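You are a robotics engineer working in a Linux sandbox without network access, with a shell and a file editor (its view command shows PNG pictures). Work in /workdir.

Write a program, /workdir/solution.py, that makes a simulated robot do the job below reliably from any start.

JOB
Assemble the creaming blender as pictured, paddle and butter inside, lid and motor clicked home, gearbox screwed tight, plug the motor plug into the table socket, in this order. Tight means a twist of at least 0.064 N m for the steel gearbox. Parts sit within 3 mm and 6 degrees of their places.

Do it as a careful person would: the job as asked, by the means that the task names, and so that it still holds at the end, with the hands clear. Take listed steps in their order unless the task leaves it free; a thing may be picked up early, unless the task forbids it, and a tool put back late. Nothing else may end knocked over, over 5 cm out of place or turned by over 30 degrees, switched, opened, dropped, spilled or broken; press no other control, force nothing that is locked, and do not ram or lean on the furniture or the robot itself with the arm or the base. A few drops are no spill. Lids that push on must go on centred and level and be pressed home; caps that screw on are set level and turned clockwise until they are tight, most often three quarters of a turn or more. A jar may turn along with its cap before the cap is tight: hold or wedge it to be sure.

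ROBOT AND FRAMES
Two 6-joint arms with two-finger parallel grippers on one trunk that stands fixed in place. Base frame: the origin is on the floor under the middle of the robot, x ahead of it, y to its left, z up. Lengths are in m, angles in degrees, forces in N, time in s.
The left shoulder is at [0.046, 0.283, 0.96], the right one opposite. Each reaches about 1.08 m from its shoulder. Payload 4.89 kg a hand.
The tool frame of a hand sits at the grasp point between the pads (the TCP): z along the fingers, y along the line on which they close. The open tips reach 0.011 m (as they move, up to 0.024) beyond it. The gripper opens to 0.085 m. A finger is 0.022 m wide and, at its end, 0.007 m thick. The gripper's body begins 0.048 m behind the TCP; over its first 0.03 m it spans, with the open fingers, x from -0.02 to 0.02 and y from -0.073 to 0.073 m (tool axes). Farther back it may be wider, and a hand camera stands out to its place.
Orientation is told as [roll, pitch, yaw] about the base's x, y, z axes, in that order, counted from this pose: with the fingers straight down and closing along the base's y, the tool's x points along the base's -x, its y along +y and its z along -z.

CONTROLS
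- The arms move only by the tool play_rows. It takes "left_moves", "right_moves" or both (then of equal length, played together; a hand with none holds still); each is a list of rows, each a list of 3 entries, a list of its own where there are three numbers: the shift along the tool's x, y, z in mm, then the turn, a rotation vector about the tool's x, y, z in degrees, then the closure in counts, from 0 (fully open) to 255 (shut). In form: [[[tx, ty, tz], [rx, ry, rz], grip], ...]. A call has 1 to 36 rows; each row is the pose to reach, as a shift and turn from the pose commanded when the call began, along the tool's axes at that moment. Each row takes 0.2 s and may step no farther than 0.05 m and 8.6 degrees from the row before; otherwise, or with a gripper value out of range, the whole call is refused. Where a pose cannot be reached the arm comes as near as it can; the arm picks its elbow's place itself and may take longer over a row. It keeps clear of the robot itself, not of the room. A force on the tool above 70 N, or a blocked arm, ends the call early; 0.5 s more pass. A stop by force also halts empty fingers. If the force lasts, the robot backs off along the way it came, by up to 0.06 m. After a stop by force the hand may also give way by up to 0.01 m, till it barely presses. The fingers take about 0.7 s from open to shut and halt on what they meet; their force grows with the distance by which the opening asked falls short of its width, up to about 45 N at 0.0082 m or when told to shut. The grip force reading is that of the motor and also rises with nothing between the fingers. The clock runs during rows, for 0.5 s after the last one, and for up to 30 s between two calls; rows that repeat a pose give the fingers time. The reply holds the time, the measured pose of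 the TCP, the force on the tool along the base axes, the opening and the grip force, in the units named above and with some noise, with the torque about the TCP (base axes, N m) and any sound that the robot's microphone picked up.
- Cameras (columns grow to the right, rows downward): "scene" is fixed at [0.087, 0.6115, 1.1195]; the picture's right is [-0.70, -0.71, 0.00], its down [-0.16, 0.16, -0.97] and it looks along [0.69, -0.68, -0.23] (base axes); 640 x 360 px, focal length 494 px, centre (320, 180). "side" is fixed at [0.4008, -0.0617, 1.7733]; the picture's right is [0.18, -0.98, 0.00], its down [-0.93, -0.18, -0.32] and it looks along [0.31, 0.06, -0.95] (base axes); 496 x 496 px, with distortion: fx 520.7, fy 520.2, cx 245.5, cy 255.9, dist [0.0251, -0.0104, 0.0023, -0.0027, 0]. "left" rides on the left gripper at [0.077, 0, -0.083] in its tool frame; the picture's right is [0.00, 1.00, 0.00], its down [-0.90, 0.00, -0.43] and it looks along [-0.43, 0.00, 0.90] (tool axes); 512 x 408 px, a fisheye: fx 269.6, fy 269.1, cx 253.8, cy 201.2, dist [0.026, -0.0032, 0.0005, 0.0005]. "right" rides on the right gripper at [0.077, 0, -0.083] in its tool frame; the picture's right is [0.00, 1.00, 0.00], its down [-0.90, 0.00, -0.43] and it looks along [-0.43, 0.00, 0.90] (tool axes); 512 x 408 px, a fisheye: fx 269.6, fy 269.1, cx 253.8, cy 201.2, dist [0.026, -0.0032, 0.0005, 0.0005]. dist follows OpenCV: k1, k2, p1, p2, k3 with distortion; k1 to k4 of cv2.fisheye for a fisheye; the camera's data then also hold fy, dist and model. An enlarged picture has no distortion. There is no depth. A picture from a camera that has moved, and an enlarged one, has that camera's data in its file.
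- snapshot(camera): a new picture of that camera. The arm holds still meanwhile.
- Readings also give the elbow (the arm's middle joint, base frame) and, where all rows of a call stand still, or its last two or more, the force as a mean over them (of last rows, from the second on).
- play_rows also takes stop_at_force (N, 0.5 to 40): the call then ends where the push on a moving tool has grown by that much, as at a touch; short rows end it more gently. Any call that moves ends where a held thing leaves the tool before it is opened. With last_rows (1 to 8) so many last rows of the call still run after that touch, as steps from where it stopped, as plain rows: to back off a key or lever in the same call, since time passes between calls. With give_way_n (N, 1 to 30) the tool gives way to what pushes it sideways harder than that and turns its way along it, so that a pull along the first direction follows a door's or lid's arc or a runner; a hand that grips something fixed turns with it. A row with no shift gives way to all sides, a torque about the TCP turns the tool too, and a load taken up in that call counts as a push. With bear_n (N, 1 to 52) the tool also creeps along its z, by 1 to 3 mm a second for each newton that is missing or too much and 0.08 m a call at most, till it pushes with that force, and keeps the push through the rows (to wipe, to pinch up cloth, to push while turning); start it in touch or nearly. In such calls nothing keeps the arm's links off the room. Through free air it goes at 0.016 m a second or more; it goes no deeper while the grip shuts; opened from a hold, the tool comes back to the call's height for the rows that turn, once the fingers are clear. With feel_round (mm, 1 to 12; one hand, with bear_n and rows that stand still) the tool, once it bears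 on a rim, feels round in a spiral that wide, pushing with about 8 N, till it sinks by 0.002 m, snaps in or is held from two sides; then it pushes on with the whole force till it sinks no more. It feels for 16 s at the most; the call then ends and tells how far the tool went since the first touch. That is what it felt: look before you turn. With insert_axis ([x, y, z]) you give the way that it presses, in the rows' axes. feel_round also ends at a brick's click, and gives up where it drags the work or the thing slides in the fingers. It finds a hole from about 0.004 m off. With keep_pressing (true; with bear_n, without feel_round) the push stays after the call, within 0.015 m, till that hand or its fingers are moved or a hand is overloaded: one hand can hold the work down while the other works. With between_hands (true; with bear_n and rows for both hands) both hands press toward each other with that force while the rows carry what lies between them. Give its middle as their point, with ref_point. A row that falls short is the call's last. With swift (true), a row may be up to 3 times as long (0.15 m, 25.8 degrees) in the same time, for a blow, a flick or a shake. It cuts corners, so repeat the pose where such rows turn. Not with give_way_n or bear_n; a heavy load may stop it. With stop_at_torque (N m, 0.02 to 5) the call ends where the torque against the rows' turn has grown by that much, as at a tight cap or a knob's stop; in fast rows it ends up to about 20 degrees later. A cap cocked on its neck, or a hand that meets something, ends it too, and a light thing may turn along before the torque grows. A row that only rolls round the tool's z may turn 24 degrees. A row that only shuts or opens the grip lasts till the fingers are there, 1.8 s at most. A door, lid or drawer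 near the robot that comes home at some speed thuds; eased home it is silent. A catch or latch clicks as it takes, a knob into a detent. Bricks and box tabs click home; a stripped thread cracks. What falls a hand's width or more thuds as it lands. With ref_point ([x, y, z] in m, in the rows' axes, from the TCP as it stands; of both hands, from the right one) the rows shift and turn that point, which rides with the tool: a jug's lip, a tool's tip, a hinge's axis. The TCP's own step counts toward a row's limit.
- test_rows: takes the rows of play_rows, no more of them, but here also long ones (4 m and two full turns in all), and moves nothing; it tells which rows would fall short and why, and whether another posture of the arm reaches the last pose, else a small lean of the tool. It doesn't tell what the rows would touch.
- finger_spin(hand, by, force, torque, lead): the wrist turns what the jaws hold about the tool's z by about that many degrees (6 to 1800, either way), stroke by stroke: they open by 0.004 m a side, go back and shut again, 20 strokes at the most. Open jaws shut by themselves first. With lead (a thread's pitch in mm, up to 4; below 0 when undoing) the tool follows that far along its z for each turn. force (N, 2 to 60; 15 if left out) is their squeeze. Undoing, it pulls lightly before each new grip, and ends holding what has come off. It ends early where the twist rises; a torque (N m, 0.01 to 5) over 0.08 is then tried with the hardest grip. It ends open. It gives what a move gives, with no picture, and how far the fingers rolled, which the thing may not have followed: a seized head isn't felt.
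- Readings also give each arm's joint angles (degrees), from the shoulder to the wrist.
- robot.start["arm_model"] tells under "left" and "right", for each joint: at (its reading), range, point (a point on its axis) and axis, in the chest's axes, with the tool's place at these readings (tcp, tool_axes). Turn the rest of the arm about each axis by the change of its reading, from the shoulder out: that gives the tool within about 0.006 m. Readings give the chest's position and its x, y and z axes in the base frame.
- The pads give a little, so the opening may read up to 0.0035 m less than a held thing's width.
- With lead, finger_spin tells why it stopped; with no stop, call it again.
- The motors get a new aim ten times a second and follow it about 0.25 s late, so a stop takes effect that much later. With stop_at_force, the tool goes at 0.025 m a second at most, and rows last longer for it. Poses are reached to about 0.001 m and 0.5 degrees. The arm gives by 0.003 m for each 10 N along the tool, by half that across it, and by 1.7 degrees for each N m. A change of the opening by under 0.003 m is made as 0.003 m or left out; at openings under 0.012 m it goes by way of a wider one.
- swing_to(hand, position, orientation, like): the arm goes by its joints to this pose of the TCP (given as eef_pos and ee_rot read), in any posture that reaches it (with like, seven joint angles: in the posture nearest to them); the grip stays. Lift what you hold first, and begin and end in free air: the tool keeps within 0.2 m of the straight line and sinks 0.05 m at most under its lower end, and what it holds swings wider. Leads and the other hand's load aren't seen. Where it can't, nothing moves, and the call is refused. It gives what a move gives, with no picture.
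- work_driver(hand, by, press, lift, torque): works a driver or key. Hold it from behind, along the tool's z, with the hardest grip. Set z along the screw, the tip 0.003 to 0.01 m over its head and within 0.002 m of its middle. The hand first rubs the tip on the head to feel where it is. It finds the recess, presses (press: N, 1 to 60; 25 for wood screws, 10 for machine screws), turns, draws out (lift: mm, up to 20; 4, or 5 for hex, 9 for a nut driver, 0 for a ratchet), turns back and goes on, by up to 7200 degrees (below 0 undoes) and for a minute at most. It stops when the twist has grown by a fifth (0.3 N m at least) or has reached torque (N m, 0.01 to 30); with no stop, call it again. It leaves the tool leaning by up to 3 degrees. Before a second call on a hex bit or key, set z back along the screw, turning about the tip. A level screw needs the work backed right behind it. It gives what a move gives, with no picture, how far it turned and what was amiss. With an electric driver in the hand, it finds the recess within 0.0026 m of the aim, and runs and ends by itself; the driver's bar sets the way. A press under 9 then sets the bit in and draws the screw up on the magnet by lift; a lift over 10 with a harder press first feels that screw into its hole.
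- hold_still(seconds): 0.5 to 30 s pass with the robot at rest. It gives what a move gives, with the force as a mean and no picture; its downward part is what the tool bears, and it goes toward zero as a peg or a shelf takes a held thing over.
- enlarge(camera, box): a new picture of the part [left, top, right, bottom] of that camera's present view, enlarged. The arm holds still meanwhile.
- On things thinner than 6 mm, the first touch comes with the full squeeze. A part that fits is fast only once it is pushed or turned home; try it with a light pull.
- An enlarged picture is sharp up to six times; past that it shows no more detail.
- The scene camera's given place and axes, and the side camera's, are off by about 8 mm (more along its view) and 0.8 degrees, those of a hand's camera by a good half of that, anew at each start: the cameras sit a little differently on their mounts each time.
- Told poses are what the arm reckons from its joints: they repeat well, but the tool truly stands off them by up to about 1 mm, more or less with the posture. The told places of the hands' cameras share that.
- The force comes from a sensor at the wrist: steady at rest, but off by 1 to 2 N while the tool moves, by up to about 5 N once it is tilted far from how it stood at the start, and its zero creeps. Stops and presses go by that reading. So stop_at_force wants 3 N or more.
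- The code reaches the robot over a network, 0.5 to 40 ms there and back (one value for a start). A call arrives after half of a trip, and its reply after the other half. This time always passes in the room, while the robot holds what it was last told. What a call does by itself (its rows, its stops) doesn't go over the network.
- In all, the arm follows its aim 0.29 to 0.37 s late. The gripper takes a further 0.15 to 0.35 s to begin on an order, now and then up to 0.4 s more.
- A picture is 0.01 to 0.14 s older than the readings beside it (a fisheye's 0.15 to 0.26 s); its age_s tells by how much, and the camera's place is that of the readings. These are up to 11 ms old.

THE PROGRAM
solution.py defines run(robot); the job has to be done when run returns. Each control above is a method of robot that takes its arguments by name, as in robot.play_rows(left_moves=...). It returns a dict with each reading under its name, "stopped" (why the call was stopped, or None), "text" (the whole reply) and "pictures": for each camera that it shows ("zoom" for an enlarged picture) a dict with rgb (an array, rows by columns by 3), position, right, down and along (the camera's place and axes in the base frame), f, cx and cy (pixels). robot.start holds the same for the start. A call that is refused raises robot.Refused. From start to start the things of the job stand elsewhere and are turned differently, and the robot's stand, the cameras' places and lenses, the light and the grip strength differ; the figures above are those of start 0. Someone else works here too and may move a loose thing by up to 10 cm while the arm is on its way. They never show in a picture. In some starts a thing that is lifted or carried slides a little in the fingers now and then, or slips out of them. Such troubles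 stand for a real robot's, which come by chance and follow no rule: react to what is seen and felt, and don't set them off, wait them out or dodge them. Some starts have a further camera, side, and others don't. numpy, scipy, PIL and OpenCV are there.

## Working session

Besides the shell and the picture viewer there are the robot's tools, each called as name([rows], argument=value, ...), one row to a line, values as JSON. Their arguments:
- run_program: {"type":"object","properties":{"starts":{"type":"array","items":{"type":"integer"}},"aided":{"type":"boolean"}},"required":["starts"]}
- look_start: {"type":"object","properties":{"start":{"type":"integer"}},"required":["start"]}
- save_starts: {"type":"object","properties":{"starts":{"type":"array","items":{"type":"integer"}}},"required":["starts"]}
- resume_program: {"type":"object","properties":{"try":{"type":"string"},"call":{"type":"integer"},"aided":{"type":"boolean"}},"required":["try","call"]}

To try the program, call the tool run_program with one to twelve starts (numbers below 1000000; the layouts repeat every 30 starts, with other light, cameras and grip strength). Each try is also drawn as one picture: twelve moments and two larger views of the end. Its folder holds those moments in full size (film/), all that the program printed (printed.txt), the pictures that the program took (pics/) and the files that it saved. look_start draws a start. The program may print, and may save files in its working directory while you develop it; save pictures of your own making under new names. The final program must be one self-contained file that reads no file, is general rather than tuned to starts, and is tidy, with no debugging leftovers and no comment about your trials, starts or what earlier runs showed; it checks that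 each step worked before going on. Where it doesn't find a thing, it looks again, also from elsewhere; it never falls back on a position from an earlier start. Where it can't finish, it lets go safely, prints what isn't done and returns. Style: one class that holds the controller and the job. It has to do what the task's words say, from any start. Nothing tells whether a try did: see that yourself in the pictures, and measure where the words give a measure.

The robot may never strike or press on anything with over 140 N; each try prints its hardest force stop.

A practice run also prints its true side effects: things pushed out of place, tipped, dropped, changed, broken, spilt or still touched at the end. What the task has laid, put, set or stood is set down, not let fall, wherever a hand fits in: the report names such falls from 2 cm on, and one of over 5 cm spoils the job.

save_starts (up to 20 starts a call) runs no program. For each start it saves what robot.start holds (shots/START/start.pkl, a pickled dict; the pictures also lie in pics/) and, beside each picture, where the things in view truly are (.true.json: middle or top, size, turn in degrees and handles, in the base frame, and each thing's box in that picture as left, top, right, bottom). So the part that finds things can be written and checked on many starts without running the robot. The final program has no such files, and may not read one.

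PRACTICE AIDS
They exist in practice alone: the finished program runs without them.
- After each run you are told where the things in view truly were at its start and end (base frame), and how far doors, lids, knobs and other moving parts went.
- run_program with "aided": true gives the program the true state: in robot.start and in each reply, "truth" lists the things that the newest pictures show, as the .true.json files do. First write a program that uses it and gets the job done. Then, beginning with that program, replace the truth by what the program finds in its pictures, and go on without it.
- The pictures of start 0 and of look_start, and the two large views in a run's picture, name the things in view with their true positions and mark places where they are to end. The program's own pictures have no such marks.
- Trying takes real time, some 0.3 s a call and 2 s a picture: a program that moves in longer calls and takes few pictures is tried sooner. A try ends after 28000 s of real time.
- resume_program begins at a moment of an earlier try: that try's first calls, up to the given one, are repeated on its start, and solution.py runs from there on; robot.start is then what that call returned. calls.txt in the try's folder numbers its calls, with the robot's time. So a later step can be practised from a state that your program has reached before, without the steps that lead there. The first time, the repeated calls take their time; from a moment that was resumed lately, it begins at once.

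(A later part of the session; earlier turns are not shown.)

View /tmp/a.png

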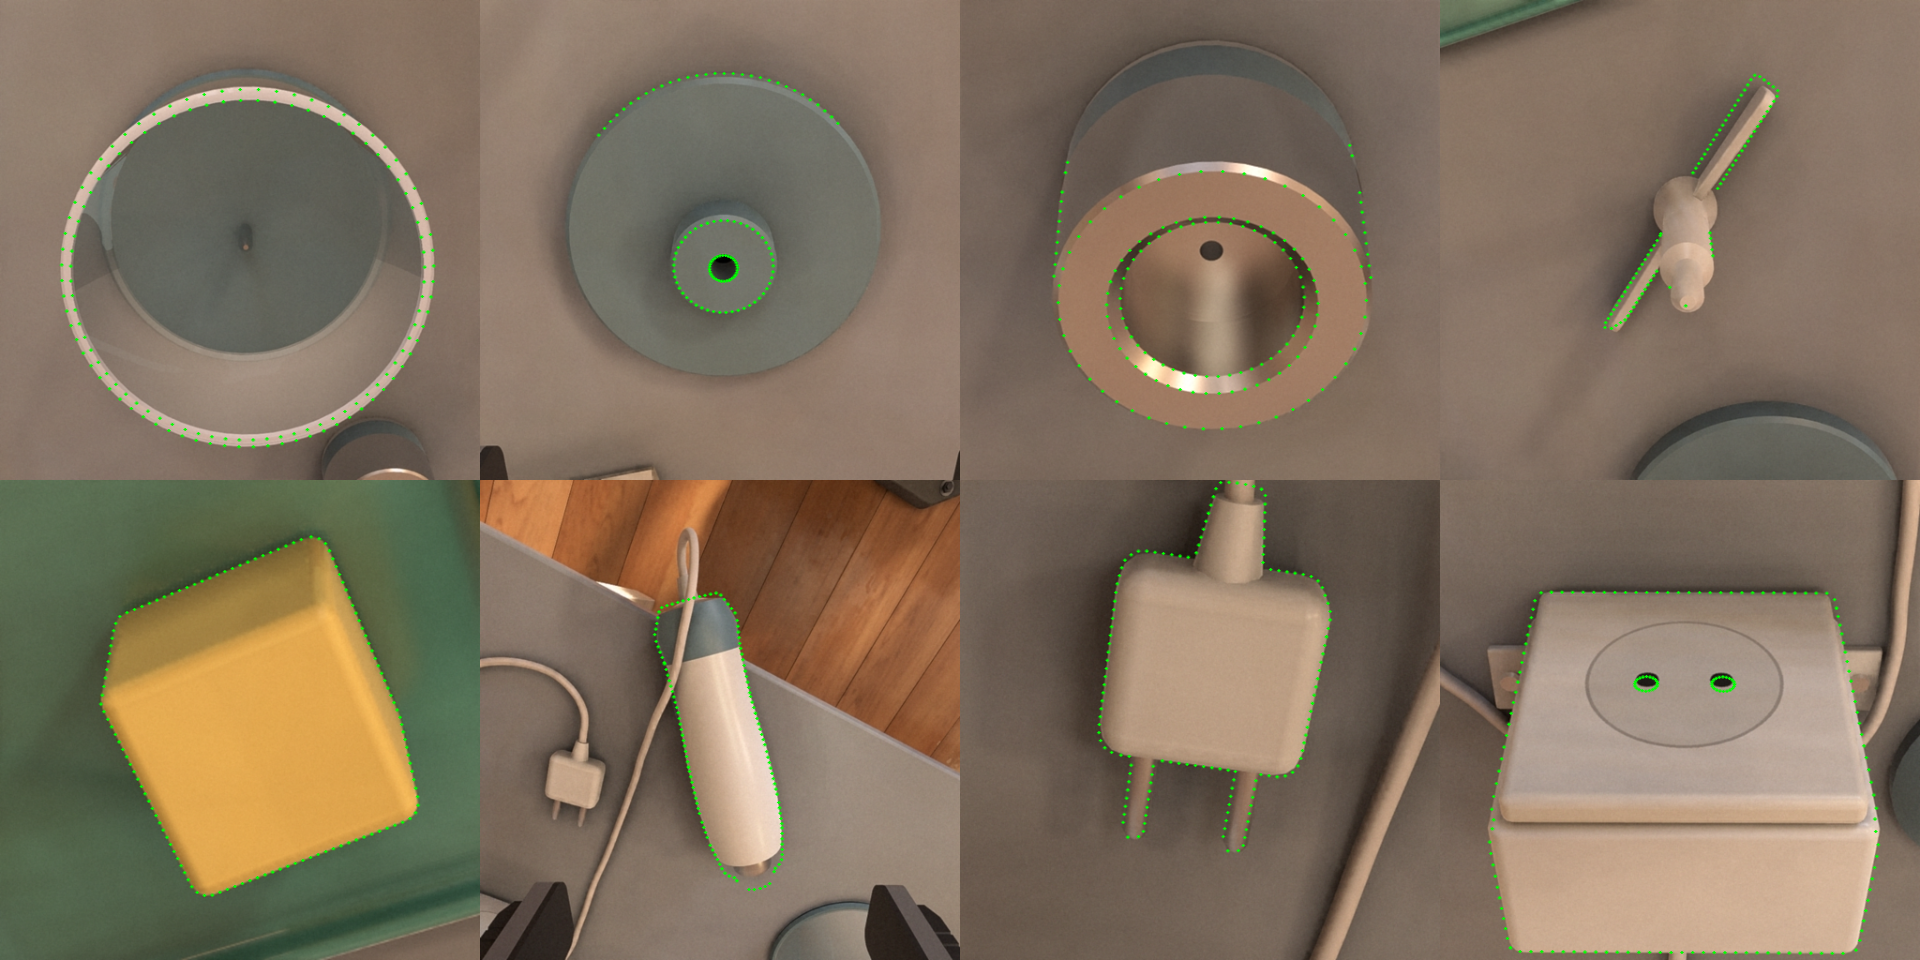

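```bash
cd /workdir; ls dev runs; cat dev/kin.py dev/base.py
```

```text
dev:
base.py
cal.py
cam.py
e1.py
e2.py
e3.py
e4.py
e5.py
e6.py
e7.py
fit.py
kin.py
m.py
t1.py
t2.py

runs:
003_start0
004_start0
005_start0
006_start0
007_start0
008_start0
009_start0
010_start30
010_start32
010_start34
010_start50
010_start51
010_start53
import numpy as np
def arm_geometry(model, chest):
    pt, ax = np.array(model['point']), np.array(model['axis'])
    n = ax[1]; flat = lambda v: np.linalg.norm(v - (v @ n) * n)
    return dict(base=pt[0] + chest, side=float(np.sign(ax[0][2])), upper=flat(pt[3]-pt[1]), fore=flat(pt[4]-pt[3]),
                offset=(pt[6]-pt[0]) @ n, wrist=(pt[6]-pt[5]) @ ax[5] * -np.sign(ax[0][2]), tool=abs((np.array(model['tcp'])-pt[5]) @ np.array(model['tool_axes'])[2]))
def ik(g, p, R):
    """vectorised; returns q (...,6) deg, reach slack"""
    p=np.asarray(p); x, z = R[..., 0], R[..., 2]
    W = p - g['tool'] * z - g['base']
    rho = np.hypot(W[..., 0], W[..., 1])
    phi = np.arctan2(W[..., 1], W[..., 0]) - np.arcsin(np.clip(g['offset'] / rho, -1, 1))
    u = np.stack([np.cos(phi), np.sin(phi), 0 * phi], -1); n = np.stack([-np.sin(phi), np.cos(phi), 0 * phi], -1)
    e = np.cross(z, n); e /= np.linalg.norm(e, axis=-1, keepdims=True)
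    P = W - g['wrist'] * e
    r, h = (P * u).sum(-1), P[..., 2]; d = np.hypot(r, h)
    a, b = g['upper'], g['fore']
    q4 = np.arccos(np.clip((d*d - a*a - b*b) / (2*a*b), -1, 1))
    q2 = np.arctan2(r, h) - np.arctan2(b*np.sin(q4), a + b*np.cos(q4))
    q5 = np.pi/2 + q2 + q4 - np.arctan2((e*u).sum(-1), e[..., 2])
    q5=(q5+np.radians(76))%(2*np.pi)-np.radians(76)
    q6 = np.arccos(np.clip(g['side'] * (z*n).sum(-1), -1, 1))
    q7 = g['side']*np.arctan2((np.cross(-e, x) * z).sum(-1), (-e * x).sum(-1))
    return np.degrees(np.stack([g['side']*phi, q2, q4, q5, q6, q7], -1)), a + b - d
def fk(g,q):
    q=np.radians(q); c=lambda v:v[...,None]; Z=np.array([0,0,1.])
    phi=g['side']*q[...,0]; u=np.stack([np.cos(phi),np.sin(phi),0*phi],-1); n=np.cross(Z,u)
    along=lambda a:c(np.sin(a))*u+c(np.cos(a))*Z
    elbow=g['base']+g['upper']*along(q[...,1]); P=elbow+g['fore']*along(q[...,1]+q[...,2])
    e=along(np.pi/2+q[...,1]+q[...,2]-q[...,3]); W=P+g['offset']*n+g['wrist']*e
    z=c(np.sin(q[...,4]))*np.cross(n,e)+g['side']*c(np.cos(q[...,4]))*n
    a=g['side']*q[...,5]; x=-e*c(np.cos(a))+np.cross(z,-e)*c(np.sin(a))
    return W+g['tool']*z,np.stack([x,np.cross(z,x),z],-1)
import numpy as np, cv2, pickle, os, time
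from scipy.spatial.transform import Rotation as Rot
DOWN = np.diag([-1.0, 1.0, -1.0])
X, Y, Z = np.eye(3)
def unit(v): return np.asarray(v, float) / np.linalg.norm(v)
def rot(axis, deg): return Rot.from_rotvec(unit(axis) * np.radians(deg)).as_matrix()
def rotvec(R): return Rot.from_matrix(R).as_rotvec(degrees=True)
def counts(width): return int(np.clip(round(255 * (0.085 - width) / 0.085), 0, 255))
class Ctl:
    def __init__(s, robot):
        s.robot = robot; s.last = dict(robot.start); s.grip = {'left': 0, 'right': 0}; s.log=[]
        for h in s.grip:
            w=s.last.get(h+'_width',0.085)
            if s.last.get(h+'_grip_force',0)>8: w-=0.009
            s.grip[h]=counts(w)
    def pose(s, h):
        return np.array(s.last[h + '_eef_pos']), Rot.from_euler('xyz', s.last[h + '_ee_rot'], degrees=True).as_matrix() @ DOWN
    def call(s, name, verbose=False, **kw):
        r = getattr(s.robot, name)(**kw); s.last.update(r)
        if verbose: print(name, r['text'])
        return r
    def brief(s,h,tag=''):
        l=s.last
        print(tag,h,'t',l['clock'],'p',l[h+'_eef_pos'],l[h+'_ee_rot'],'F',l[h+'_force'],'T',l[h+'_wrist_torque'],'w',l[h+'_width'],'gf',l[h+'_grip_force'],[x[:150] for x in l['text'].split('\n') if not x.startswith(('left_','right_','chest','clock','left joints','right joints'))])
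    def move(s, h, p, R=None, grip=None, step=0.035, turn=7.0, hold=0, **kw):
        p0, R0 = s.pose(h); R = R0 if R is None else R
        if grip is not None: s.grip[h] = grip
        d = R0.T @ (np.asarray(p) - p0); w = rotvec(R0.T @ R)
        n = max(1, int(np.ceil(max(np.linalg.norm(d) / step, np.linalg.norm(w) / turn))))
        if n+hold > 36:
            s.move(h, p0 + R0 @ d / 2, R0 @ Rot.from_rotvec(w / 2, degrees=True).as_matrix(), grip, step, turn, **kw)
            return s.move(h, p, R, grip, step, turn, hold, **kw)
        rows = [[list(map(float,d * 1000 * min(k,n) / n)), list(map(float,w * min(k,n) / n)), s.grip[h]] for k in range(1, n + 1+hold)]
        return s.call('play_rows', **{h + '_moves': rows}, **kw)
    def close(s, h, g, n=2, **kw):
        s.grip[h] = g
        return s.call('play_rows', **{h + '_moves': [[[0, 0, 0], [0, 0, 0], g]] * n}, **kw)
    def truth(s, name):
        return [t for t in s.last['truth'] if t['name'] == name]
    def show(s,*names):
        for t in s.last.get('truth',[]):
            if any(n in t['name'] for n in names): print('   ',t['name'],t.get('centre'),t.get('yaw'),t.get('tilt'),t.get('foot_top_z'),t.get('corners',''))
    def zoom(s,cam,pt,half):
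        """enlarge round a world point; half = half size in m"""
        if cam in ('left','right'):
            p,R=s.pose(cam); pos=p+R@[0.077,0,-0.083]; A=np.array([R@[0,1,0],R@[-0.9028,0,-0.43],R@[-0.43,0,0.9028]])
            c=s.robot.start['pictures'].get(cam) or dict(f=269.6,cx=253.8,cy=201.2)
            v=A@(np.asarray(pt)-pos); r=np.hypot(v[0],v[1]); th=np.arctan2(r,v[2]); th*=1+0.026*th*th
            u=np.array([c['cx'],c['cy']])+c['f']*th*v[:2]/max(r,1e-9); hw=c['f']*half/np.linalg.norm(v); W,H=512,408
        else:
            c=s.cams[cam]; v=np.array([c['right'],c['down'],c['along']])@(np.asarray(pt)-c['position'])
            u=np.array([c['cx'],c['cy']])+c['f']*v[:2]/v[2]; hw=c['f']*half/v[2]; H,W=c['rgb'].shape[:2]
        box=[int(max(0,u[0]-hw)),int(max(0,u[1]-hw)),int(min(W,u[0]+hw)),int(min(H,u[1]+hw))]
        try:
            r=s.robot.enlarge(camera=cam,box=box)
        except s.robot.Refused as e:
            print('refused',box,e); return None
        if 'truth' in r: s.last['truth']=r['truth']
        return r['pictures']['zoom']
    def geo(s):
        st=pickle.load(open('/workdir/shots/0/start.pkl','rb'))
        s.G={h:arm_geometry(st['arm_model'][h],np.array([0,0,0.96])) for h in('left','right')}
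    def follow(s,h,P,Rs,**kw):
        for i in range(0,len(P),34):
            p0,R0=s.pose(h)
            rows=[[(R0.T@(p-p0)*1000).tolist(),rotvec(R0.T@R).tolist(),s.grip[h]] for p,R in zip(P[i:i+34],Rs[i:i+34])]
            r=s.call('play_rows',**{h+'_moves':rows},**kw)
            if r['stopped']: s.brief(h,'STOP'); break
    def transit(s,h,p,R,grip=None):
        if grip is not None: s.grip[h]=grip
        g=s.G[h]; p0,R0=s.pose(h); q0=ik(g,p0,R0)[0]; q1,sl=ik(g,p,R); print('transit',h,np.round(q1),round(sl,3))
        t=np.linspace(0,1,200); P,Rs=fk(g,q0+(q1-q0)*t[:,None]); P[:,2]=np.maximum(P[:,2],min(p0[2],p[2]))
        cost=np.maximum(np.linalg.norm(np.diff(P,axis=0),axis=1)/0.03,np.linalg.norm(rotvec(np.transpose(Rs[:-1],(0,2,1))@Rs[1:]),axis=1)/6.5); cum=np.r_[0,np.cumsum(cost)]
        n=int(np.ceil(cum[-1]))+1; idx=np.minimum(np.searchsorted(cum,np.linspace(0,cum[-1],n+1)[1:]),199)
        s.follow(h,P[idx],Rs[idx])
def frame(x,z):
    z=unit(z); x=unit(x-(x@z)*z); return np.stack([x,np.cross(z,x),z],1)
```

```bash
cd /workdir; cat dev/cam.py dev/cal.py dev/t1.py dev/fit.py dev/t2.py dev/e7.py dev/m.py
```

```text
import numpy as np, cv2, json
def load(path):
    p=json.load(open(path.replace('.png','.json')))
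    for k in ('position','right','down','along'): p[k]=np.array(p[k])
    p['rgb']=cv2.imread(path)[:,:,::-1].copy(); return p
def project(p,P):
    v=(np.asarray(P)-p['position'])@np.array([p['right'],p['down'],p['along']]).T
    m=p.get('model')
    if m=='fisheye':
        r=np.maximum(np.hypot(v[...,0],v[...,1]),1e-9); th=np.arctan2(r,v[...,2]); k=p['dist']; t2=th*th
        s=th*(1+t2*(k[0]+t2*(k[1]+t2*(k[2]+t2*k[3]))))/r; x,y=v[...,0]*s,v[...,1]*s
    else:
        x,y=v[...,0]/v[...,2],v[...,1]/v[...,2]
        if m=='radial':
            k1,k2,p1,p2,k3=p['dist']; r2=x*x+y*y; g=1+r2*(k1+r2*(k2+r2*k3))
            x,y=x*g+2*p1*x*y+p2*(r2+2*x*x),y*g+p1*(r2+2*y*y)+2*p2*x*y
    return np.stack([p['cx']+p['f']*x,p['cy']+p.get('fy',p['f'])*y],-1)
def ortho(p,z,x0=0.5,x1=1.12,y0=-0.38,y1=0.5,res=0.002):
    xs=np.arange(x1,x0,-res); ys=np.arange(y1,y0,-res); Xg,Yg=np.meshgrid(xs,ys,indexing='ij')
    uv=project(p,np.stack([Xg,Yg,Xg*0+z],-1)).astype(np.float32)-0.5
    return cv2.remap(p['rgb'],uv[...,0],uv[...,1],cv2.INTER_LINEAR)
import pickle,cv2,numpy as np,time,glob
from base import *
from cam import project
from scipy.optimize import least_squares
def rays(p,uv):
    xy=(uv-[p['cx'],p['cy']])/[p['f'],p.get('fy',p['f'])]
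    if p.get('model')!='fisheye': v=np.c_[xy,np.ones(len(xy))]; return v/np.linalg.norm(v,axis=1)[:,None]
    r=np.maximum(np.linalg.norm(xy,axis=1),1e-9); th=r.copy(); k=p['dist']
    for _ in range(6): t2=th*th; th=r/(1+t2*(k[0]+t2*(k[1]+t2*(k[2]+t2*k[3]))))
    return np.c_[xy*(np.sin(th)/r)[:,None],np.cos(th)]
def axes(p): return np.array([p['right'],p['down'],p['along']]).T
def feats(p):
    g=cv2.cvtColor(p['rgb'],cv2.COLOR_RGB2GRAY); H,W=g.shape
    m=np.full(g.shape,255,np.uint8); m[245:,:190]=0; m[245:,-190:]=0; m[370:]=0
    k,d=cv2.SIFT_create(contrastThreshold=0.012,enable_precise_upscale=True).detectAndCompute(g,m)
    uv=np.array([x.pt for x in k])+0.5; sz=np.array([x.size for x in k]); ok=sz<9
    d=np.sqrt(d/d.sum(1,keepdims=True))
    return rays(p,uv[ok]),d[ok]
def calibrate(pics,verbose=True):
    F=[feats(p) for p in pics]; A=np.array([axes(p) for p in pics]); C=np.array([p['position'] for p in pics])
    I,J,a,b=[],[],[],[]
    for i in range(len(pics)):
        for j in range(i):
            ra,rb=F[i][0]@A[i].T,F[j][0]@A[j].T; t=unit(C[i]-C[j]); n=np.cross(t,ra); n/=np.linalg.norm(n,axis=1)[:,None]
            S=F[i][1]@F[j][1].T; S[np.abs(n@rb.T)>0.07]=0
            m=S.argmax(1); s=np.sort(S,1)[:,-2:]; dist=np.sqrt(np.maximum(2-2*s,0))
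            ok=(S.argmax(0)[m]==np.arange(len(m)))&(dist[:,1]<0.75*dist[:,0])&(dist[:,1]<0.5)
            I+= [i]*ok.sum(); J+=[j]*ok.sum(); a.append(F[i][0][ok]); b.append(F[j][0][m[ok]])
    I,J,a,b=np.array(I),np.array(J),np.vstack(a),np.vstack(b)
    def res(x):
        B=A@Rot.from_rotvec(x[3:]).as_matrix(); P=C+A@x[:3]
        ra,rb=np.einsum('nij,nj->ni',B[I],a),np.einsum('nij,nj->ni',B[J],b); t=P[I]-P[J]
        na,nb=np.cross(t,ra),np.cross(t,rb)
        return (na*rb).sum(1)/np.sqrt((na*na).sum(1)+(nb*nb).sum(1))*270
    x=np.zeros(6)
    for sc in (3,1,0.3):
        r=least_squares(lambda x:np.r_[res(x),x[:3]/0.05,x[3:]/0.1],x,loss='cauchy',f_scale=sc,x_scale=0.005); x=r.x
    e=res(x); inl=np.abs(e)<0.8; Jm=r.jac; cov=np.linalg.inv(Jm.T@Jm)*np.mean(e[inl]**2)
    if verbose: print(len(e),inl.sum(),'rms %.2f'%np.sqrt(np.mean(e[inl]**2)),np.round(x[:3]*1000,2),np.round(np.degrees(x[3:]),2),'sd',np.round(np.sqrt(np.diag(cov))[:3]*1000,2),np.round(np.degrees(np.sqrt(np.diag(cov))[3:]),3))
    return x
def fixed(p,x):
    q=dict(p); A=axes(p); q['position']=p['position']+A@x[:3]; q['right'],q['down'],q['along']=(A@Rot.from_rotvec(x[3:]).as_matrix()).T; return q
if __name__=='__main__':
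    for f in sorted(glob.glob('../runs/010_*/data.pkl')):
        d=pickle.load(open(f,'rb')); d['cal']={}
        for h in('left','right'):
            pics=[p for p in d['survey'] if p['hand']==h]; t=time.time()
            print(f[-16:-9],h,end=' '); x=calibrate(pics); d['cal'][h]=x
            if '30' in f: calibrate(pics+[a for t,a,z in d['close'] if a['hand']==h]);  calibrate([pics[i] for i in (0,2,3,5)])
        pickle.dump(d,open(f,'wb'))
from cal import *
import warnings; warnings.simplefilter('ignore')
res=0.002; xs=np.arange(1.14,0.48,-res); ys=np.arange(0.52,-0.38,-res); Xg,Yg=np.meshgrid(xs,ys,indexing='ij')
def sl(p,z,img):
    uv=project(p,np.stack([Xg,Yg,Xg*0+z],-1)).astype(np.float32)-0.5
    return cv2.remap(img,uv[...,0],uv[...,1],cv2.INTER_LINEAR,borderValue=(np.nan,)*3)
rows=[]
for s in (32,34,50):
    d=pickle.load(open(f'../runs/010_start{s}/data.pkl','rb')); pics=[fixed(p,d['cal'][p['hand']]) for p in d['survey']]
    L=[]
    for p in pics:
        l=np.log(p['rgb'].astype(np.float32)+4); l[255:,:175]=np.nan; l[255:,-175:]=np.nan; l[385:]=np.nan
        o=sl(p,0.74,l)[(np.hypot(Xg-0.82,Yg-0.05)<0.22)]; L.append(l-np.nanmedian(o,0))
    row=[]
    for z in (0.755,0.786,0.825):
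        S=np.array([sl(p,z,l) for p,l in zip(pics,L)]); m=np.nanmedian(S,0)
        row.append(np.nan_to_num(np.clip(128*np.exp(m),0,255)).astype(np.uint8)[:,:,::-1])
    n=np.isfinite(S[...,0]).sum(0); row.append(np.dstack([(n*21).astype(np.uint8)]*3))
    rows.append(np.hstack(row))
cv2.imwrite('/tmp/a.png',np.vstack(rows))
from cal import *
def ring(r,z,x=0.0,n=48):
    a=np.linspace(0,2*np.pi,n,endpoint=False); return np.c_[x+r*np.cos(a),r*np.sin(a),np.full(n,float(z))]/1000
def turned(profile,x=0.0):
    return [np.vstack([ring(*a,x),ring(*b,x)]) for a,b in zip(profile,profile[1:])]
def block(size,centre,radius,R=np.eye(3)):
    k=np.arange(90)+0.5; h=1-2*k/90; ball=np.c_[np.sqrt(1-h*h)*np.cos(2.4*k),np.sqrt(1-h*h)*np.sin(2.4*k),h]
    corners=np.array([[a,b,c] for a in(-1,1) for b in(-1,1) for c in(-1,1)])
    pts=np.vstack([c*(np.array(size)/2-radius)+radius*np.vstack([ball[(ball*c>0).all(1)],np.diag(c)]) for c in corners])
    return (pts@R.T+centre)/1000
LAY=rot(Y,90)  # z -> x
M={}
def models(**k):
    g=lambda n,v:k.get(n,v)
    M['tub']=dict(solids=[],sign=0,marks=[(ring(g('ro',62),85,n=72),1),(ring(g('ri',59),85,n=72),-1)])
    M['lid']=dict(solids=turned([(66.5,0),(66.5,12.5),(65,14)]),sign=0,marks=[(ring(g('hole',5.5),34,n=32),-1),(ring(g('boss',19.5),34),0)])
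    M['gearbox']=dict(solids=turned([(25.5,0),(26.5,1),(26.5,14),(25,45),(24,46)]),sign=0,marks=[(ring(g('go',24),46),0),(ring(g('gi',16.5),46),0),(ring(g('gb',14.5),g('gbz',44)),0)])
    M['butter']=dict(solids=[block((26,26,26),(0,0,13),2)],sign=1,marks=[])
    M['paddle']=dict(solids=turned([(11,0),(12,1),(12,8),(8,20),(8,68),(4.5,72),(4.5,86),(2,92)])+[block((44,3,18),(s*30,0,12),1.4,rot(X,s*g('tw',20))) for s in(1,-1)],sign=1,marks=[])
    M['motor']=dict(solids=turned([(13,0),(14,1),(14,16)])+turned([(22,16),(26,40),(27,60),(25.5,95),(22.5,130),(22.5,160),(24,175),(17,188)]),sign=0,marks=[])
    M['plug']=dict(solids=[block((34,36,18),(0,0,9),4)]+[p@LAY.T+[0,y/1000,0.009] for y in(-9.5,9.5) for p in turned([(2,17),(2,35),(1,36)])]+[p@LAY.T+[0,0,0.009] for p in turned([(4,-31),(6,-17)])],sign=0,marks=[])
    M['socket']=dict(solids=[block((12,84,84),(6,0,44),3),block((42,88,86),(33,0,43),3)],sign=1,marks=[(ring(g('sh',2.8),0,n=20)@LAY.T[:, :]*[1,1,1]+[0,y/1000,0.044],-1) for y in(-9.5,9.5)])
models()
def outline(model,p,R,eye,count=140):
    """3D samples, outward directions and edge signs of the model as seen from eye"""
    eye=R.T@(eye-p); P,N,S=[],[],[]
    if model['solids']:
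        look=unit(np.vstack(model['solids']).mean(0)-eye); a=unit(np.cross(look,np.eye(3)[np.argmin(np.abs(look))])); B=np.array([a,np.cross(look,a)])
        flat=lambda v:((v-eye)@B.T)/((v-eye)@look)[:,None]
        hulls=[]
        for s in model['solids']:
            s=s[cv2.convexHull((flat(s)*1e3).astype(np.float32),returnPoints=False)[:,0]]; u=flat(s); d=np.roll(u,-1,0)-u; L=np.linalg.norm(d,axis=1)+1e-12
            hulls.append((s,u,np.c_[d[:,1],-d[:,0]]/L[:,None],L))
        allu=np.vstack([h[1] for h in hulls]); step=2*np.ptp(allu,axis=0).sum()/count
        for i,(s,u,n,L) in enumerate(hulls):
            cum=np.r_[0,np.cumsum(L)]; t=np.arange(step/2,cum[-1],step); k=np.searchsorted(cum,t)-1
            v=s[k]+(np.roll(s,-1,0)[k]-s[k])*((t-cum[k])/L[k])[:,None]; w=flat(v); keep=np.ones(len(v),bool)
            for j,(_,uj,nj,_) in enumerate(hulls):
                if j!=i: keep&=(w@nj.T-(uj*nj).sum(1)).max(1)>1e-4
            tangent=(np.roll(s,-1,0)-s)[k]; out=np.cross(tangent,v-eye); out*=np.sign((out*(n[k]@B)).sum(1))[:,None]
            P.append(v[keep]); N.append(out[keep]); S.append(np.full(keep.sum(),model['sign']))
    for pts,sign in model['marks']:
        out=np.cross(np.roll(pts,-1,0)-np.roll(pts,1,0),pts-eye); out*=np.sign((out*(pts-pts.mean(0))).sum(1))[:,None]
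        P.append(pts); N.append(out); S.append(np.full(len(pts),sign))
    N=np.vstack(N)
    return np.vstack(P)@R.T+p,(N/np.linalg.norm(N,axis=1)[:,None])@R.T,np.concatenate(S)
def edges(pic,P,N,S,reach):
    """strongest edges across each sample: offsets in m, strengths, usable, metres per pixel"""
    if 'soft' not in pic: pic['soft']=cv2.GaussianBlur(pic['rgb'].astype(np.float32),(0,0),0.6 if pic.get('model') else 1.2)
    uv=project(pic,P); d=(project(pic,P+N*1e-3)-uv)*1e3; px=1/np.linalg.norm(d,axis=1)
    step=np.maximum(reach/16,px*(0.5 if pic.get('model') else 1.0)); k=np.arange(-18,19)
    side=np.c_[-d[:,1],d[:,0]]*px[:,None]; line=uv[:,None]+d[:,None]*(step[:,None]*k)[...,None]-0.5
    c=sum(cv2.remap(pic['soft'],(line+o*side[:,None]).astype(np.float32),None,cv2.INTER_LINEAR,borderMode=cv2.BORDER_REPLICATE) for o in(-1.5,0,1.5))/3
    g=(c[:,:-2]-c[:,2:])/((c[:,:-2]+c[:,2:]).mean(2,keepdims=True)/2+25); lum=g.mean(2)
    m=np.sqrt(lum**2+4*g.var(2)); m=np.where((S[:,None]*lum<0),0,m)
    a,b,e=m[:,:-2],m[:,1:-1],m[:,2:]; peak=np.where((b>a)&(b>=e),b,0)
    pos=(k[2:-2]+0.5*(a-e)/np.minimum(a-2*b+e,-1e-9)*(peak>0))*step[:,None]
    top=np.argsort(-peak,1)[:,:5]; peak=np.take_along_axis(peak,top,1); pos=np.take_along_axis(pos,top,1)
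    H,W=pic['rgb'].shape[:2]; ok=(uv>3).all(1)&(uv<[W-3,H-3]).all(1)&((P-pic['position'])@pic['along']>0.02)
    return pos,peak**2/(peak**2+0.05**2),ok,px
RNG=np.random.default_rng(0)
def fit(model,p,R,pics,spread,reach=0.008,count=140,dbg=None):
    spread=np.maximum(np.r_[spread[:3],np.radians(spread[3:])],1e-7); total=np.zeros(6)
    pivot=np.vstack(model['solids']+[m[0] for m in model['marks']]).mean(0)
    while True:
        J,O,W,PX=[],[],[],[]; c=p+R@pivot; D=[]
        for pic in pics:
            P,N,S=outline(model,p,R,pic['position'],count); pos,w,ok,px=edges(pic,P,N,S,reach)
            J.append(np.c_[N,np.cross(P-c,N)][ok]); O.append(pos[ok]); W.append(w[ok]); PX.append(px[ok]); D.append((P[ok],N[ok]))
        J,O,W,PX=np.vstack(J),np.vstack(O),np.vstack(W),np.concatenate(PX)
        if len(J)<20: return p,R,0.0
        sig=np.maximum(np.maximum(reach/6,0.8*PX),0.00025)[:,None]
        cov=np.linalg.inv(J.T@J/len(J)*(6/reach)**2+np.diag(spread**-2)); L=np.linalg.cholesky(cov); x=np.zeros(6)
        for scale in(1,0.5,0.25):
            T=x+np.vstack([np.zeros(6),RNG.normal(size=(150,6))@L.T*scale*1.5])
            s=(W*np.exp(-0.5*(((T@J.T)[...,None]-O)/sig)**2)).max(2).mean(1)-0.01*(((T+total)/spread)**2).sum(1); x=T[s.argmax()]
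        for _ in range(8):
            w=W*np.exp(-0.5*(((J@x)[:,None]-O)/sig)**2); k=w.argmax(1); o=O[np.arange(len(O)),k]; w=w.max(1); v=w/sig[:,0]**2/len(J)
            x=np.linalg.solve((J.T*v)@J+np.diag(0.005/spread**2),(J.T*v)@o-0.005*total/spread**2)
        total+=x; Q=Rot.from_rotvec(x[3:]).as_matrix(); R=Q@R; p=c+x[:3]-R@pivot
        if reach<0.002:
            if dbg is not None: dbg.update(D=D,res=o-J@x,w=w)
            return p,R,float(w.mean())
        reach/=2
def draw(model,p,R,pic,size=512):
    im=pic['rgb'][:,:,::-1].copy(); s=size/im.shape[1]; im=cv2.resize(im,None,fx=s,fy=s)
    P,N,S=outline(model,p,R,pic['position'])
    for u in project(pic,P): cv2.circle(im,tuple(int(v) for v in (u*s-0.5)*16),16,(0,255,0),-1,cv2.LINE_AA,4)
    return im
KEY={'round creaming tub':'tub','creaming paddle':'paddle','butter cube':'butter','creaming tub lid':'lid','steel gearbox':'gearbox','blender motor':'motor','motor plug':'plug','table socket':'socket'}
AX={30:28,32:-78,50:-46,51:107,53:-51}
def truepose(t,s=None):
    k=KEY[t['name']]; c=np.array(t['centre']); p=np.r_[c[:2],t['foot_top_z'][0]]; R=rot(Z,t['yaw'])
    if k=='plug': R=rot(Z,t['yaw']+90); p=p-R[:,0]*0.0095
    if k=='socket': R=rot(Z,t['yaw']+90); p=p-R[:,0]*0.011; p[2]=0.74
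    if k=='motor' and t['tilt']>45:
        a=rot(Z,AX[s])@X; R=frame(Z,-a-Z*0.03); p=c-R[:,2]*0.094
    return k,p,R
def loadall():
    D={}
    for f in sorted(glob.glob('../runs/010_*/data.pkl')):
        d=pickle.load(open(f,'rb')); fx=lambda p:fixed(p,d['cal'][p['hand']])
        d['survey']=[fx(p) for p in d['survey']]; d['close']=[(t,fx(a),fx(z)) for t,a,z in d['close']]; D[int(f.split('start')[1][:2])]=d
    return D
from fit import *
D=loadall(); ims={}
for s,d in D.items():
    for t,a,z in d['close']:
        k,p0,R0=truepose(t,s); t0=time.time()
        sp=[.005,.005,.003,0,0,10] if k!='motor' else [.01,.01,.003,3,3,20]
        p,R,q=fit(M[k],p0,R0,[z],np.array(sp),0.008 if k!='motor' else 0.03)
        p2,R2,q2=fit(M[k],p0,R0,d['survey'],np.array(sp),0.008 if k!='motor' else 0.03,count=60)
        if s in(30,32,53): print(s,k,np.round((p-p0)*1e3,1),round(q,2),'survey',np.round((p2-p0)*1e3,1),round(q2,2),'%.2f'%(time.time()-t0))
        ims.setdefault(k,[]).append(draw(M[k],p,R,z,480))
cv2.imwrite('/tmp/a.png',np.vstack([np.hstack([ims[k][0] for k in ks]) for ks in (['tub','lid','gearbox','paddle'],['butter','motor','plug','socket'])]))
def both(c,goals):
    paths={}
    for h,(p,R) in goals.items():
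        g=c.G[h]; p0,R0=c.pose(h); paths[h]=(ik(g,p0,R0)[0],ik(g,p,R)[0])
    n=1
    for h,(q0,q1) in paths.items():
        P,Rs=fk(c.G[h],q0+(q1-q0)*np.linspace(0,1,50)[:,None])
        n=max(n,int(np.ceil(49*np.max(np.maximum(np.linalg.norm(np.diff(P,axis=0),axis=1)/0.035,np.linalg.norm(rotvec(np.transpose(Rs[:-1],(0,2,1))@Rs[1:]),axis=1)/7.8)))))
    t=np.r_[np.linspace(0,1,n+1)[1:],1,1]
    for i in range(0,len(t),34):
        kw={}
        for h,(q0,q1) in paths.items():
            P,Rs=fk(c.G[h],q0+(q1-q0)*t[i:i+34,None]); p0,R0=c.pose(h)
            kw[h+'_moves']=[[(R0.T@(p-p0)*1000).tolist(),rotvec(R0.T@R).tolist(),0] for p,R in zip(P,Rs)]
        r=c.call('play_rows',**kw)
        if r['stopped']: print(r['stopped'])
def run(robot):
    c=Ctl(robot); c.geo(); c.cams=robot.start['pictures']
    data={'start':robot.start,'survey':[],'close':[]}
    def keep(h,pic): 
        pic=dict(pic); pic['hand']=h; pic['pose']=c.pose(h); return pic
    for x,y,z,yaw,tilt in [(0.70,0.2,1.04,0,25),(0.68,0.27,1.06,0,0),(0.78,0.17,1.06,65,0),(0.80,0.24,1.06,-60,20),(0.82,0.2,1.06,-100,-10),(0.86,0.22,1.05,-160,0)]:
        both(c,{h:(np.array([x,s*y,z]),rot(Z,s*yaw)@rot(Y,-tilt)@DOWN) for h,s in(('left',1),('right',-1))})
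        for h in('left','right'): data['survey'].append(keep(h,c.call('snapshot',camera=h)['pictures'][h]))
    park={h:(np.array([0.55,s*0.35,1.08]),DOWN) for h,s in(('left',1),('right',-1))}
    both(c,park)
    things=[t for t in robot.start['truth'] if t['name'] in('round creaming tub','creaming paddle','butter cube','creaming tub lid','steel gearbox','blender motor','motor plug','table socket')]
    things=[t for i,t in enumerate(things) if i==0 or things[i-1]['name']!=t['name']]
    things.sort(key=lambda t:-t['centre'][1]); prev=None
    for t in things:
        p=np.array(t['centre']); h='left' if p[1]>0 and 'plug' not in t['name'] else 'right'
        if prev and prev!=h: both(c,park)
        prev=h; d=p-c.G[h]['base']; az=np.degrees(np.arctan2(d[1],d[0])); top=min(t['foot_top_z'][1],0.93)
        if 'socket' in t['name']: az=t['yaw']+90; p=p-rot(Z,az)@X*0.05
        for tilt in ([15] if 'socket' in t['name'] else range(0,60,5)):
            R=rot(Z,az)@rot(Y,-tilt)@DOWN; q=np.array([p[0],p[1],top])-R[:,2]*(0.14 if 'motor' in t['name'] and 'plug' not in t['name'] or 'tub' in t['name'] else 0.09)
            if ik(c.G[h],q,R)[1]>0.03: break
        p0,R0=c.pose(h)
        if p0[2]<1.0: c.move(h,[p0[0]-0.02,p0[1],1.02])
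        both(c,{h:(np.array([q[0]-0.02,q[1],max(q[2],1.02)]),R)}); c.move(h,q,R,hold=2)
        a=keep(h,c.call('snapshot',camera=h)['pictures'][h]); z=c.zoom(h,t['centre'],max(t['size'])*0.62+0.008)
        data['close'].append((t,a,keep(h,z) if z else None))
        if t is things[-1] or True:
            p0,R0=c.pose(h)
            if p0[2]<1.0: c.move(h,[p0[0]-0.02,p0[1],1.02])
    pickle.dump(data,open('data.pkl','wb'))
import sys,glob,cv2,numpy as np
# montage: m.py rundir pattern cols size
d=sys.argv[1]; 
if d=='last': d=sorted(glob.glob('/workdir/runs/*'))[-1]
elif not d.startswith('/'): d=glob.glob('/workdir/runs/'+d+'*')[0]
fs=sorted(sum([glob.glob(d+'/pics/'+p+'.png') for p in sys.argv[2].split(',')],[])); fs=[f for f in fs if '/000_' not in f]
cols=int(sys.argv[3]); w=int(sys.argv[4]); hh=int(sys.argv[5]) if len(sys.argv)>5 else w*4//5
if len(sys.argv)>6: fs=eval('fs['+sys.argv[6]+']')
ims=[]
for f in fs:
    im=cv2.imread(f); s=min(w/im.shape[1],hh/im.shape[0]); im=cv2.resize(im,None,fx=s,fy=s,interpolation=cv2.INTER_AREA)
    o=np.zeros((hh,w,3),np.uint8); o[:im.shape[0],:im.shape[1]]=im[:hh,:w]; cv2.putText(o,f.split('/')[-1][:-4],(3,14),0,0.5,(0,255,0),1); ims.append(o)
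while len(ims)%cols: ims.append(ims[0]*0)
cv2.imwrite('/tmp/a.png',np.vstack([np.hstack(ims[i:i+cols]) for i in range(0,len(ims),cols)])); print(len(fs))
```

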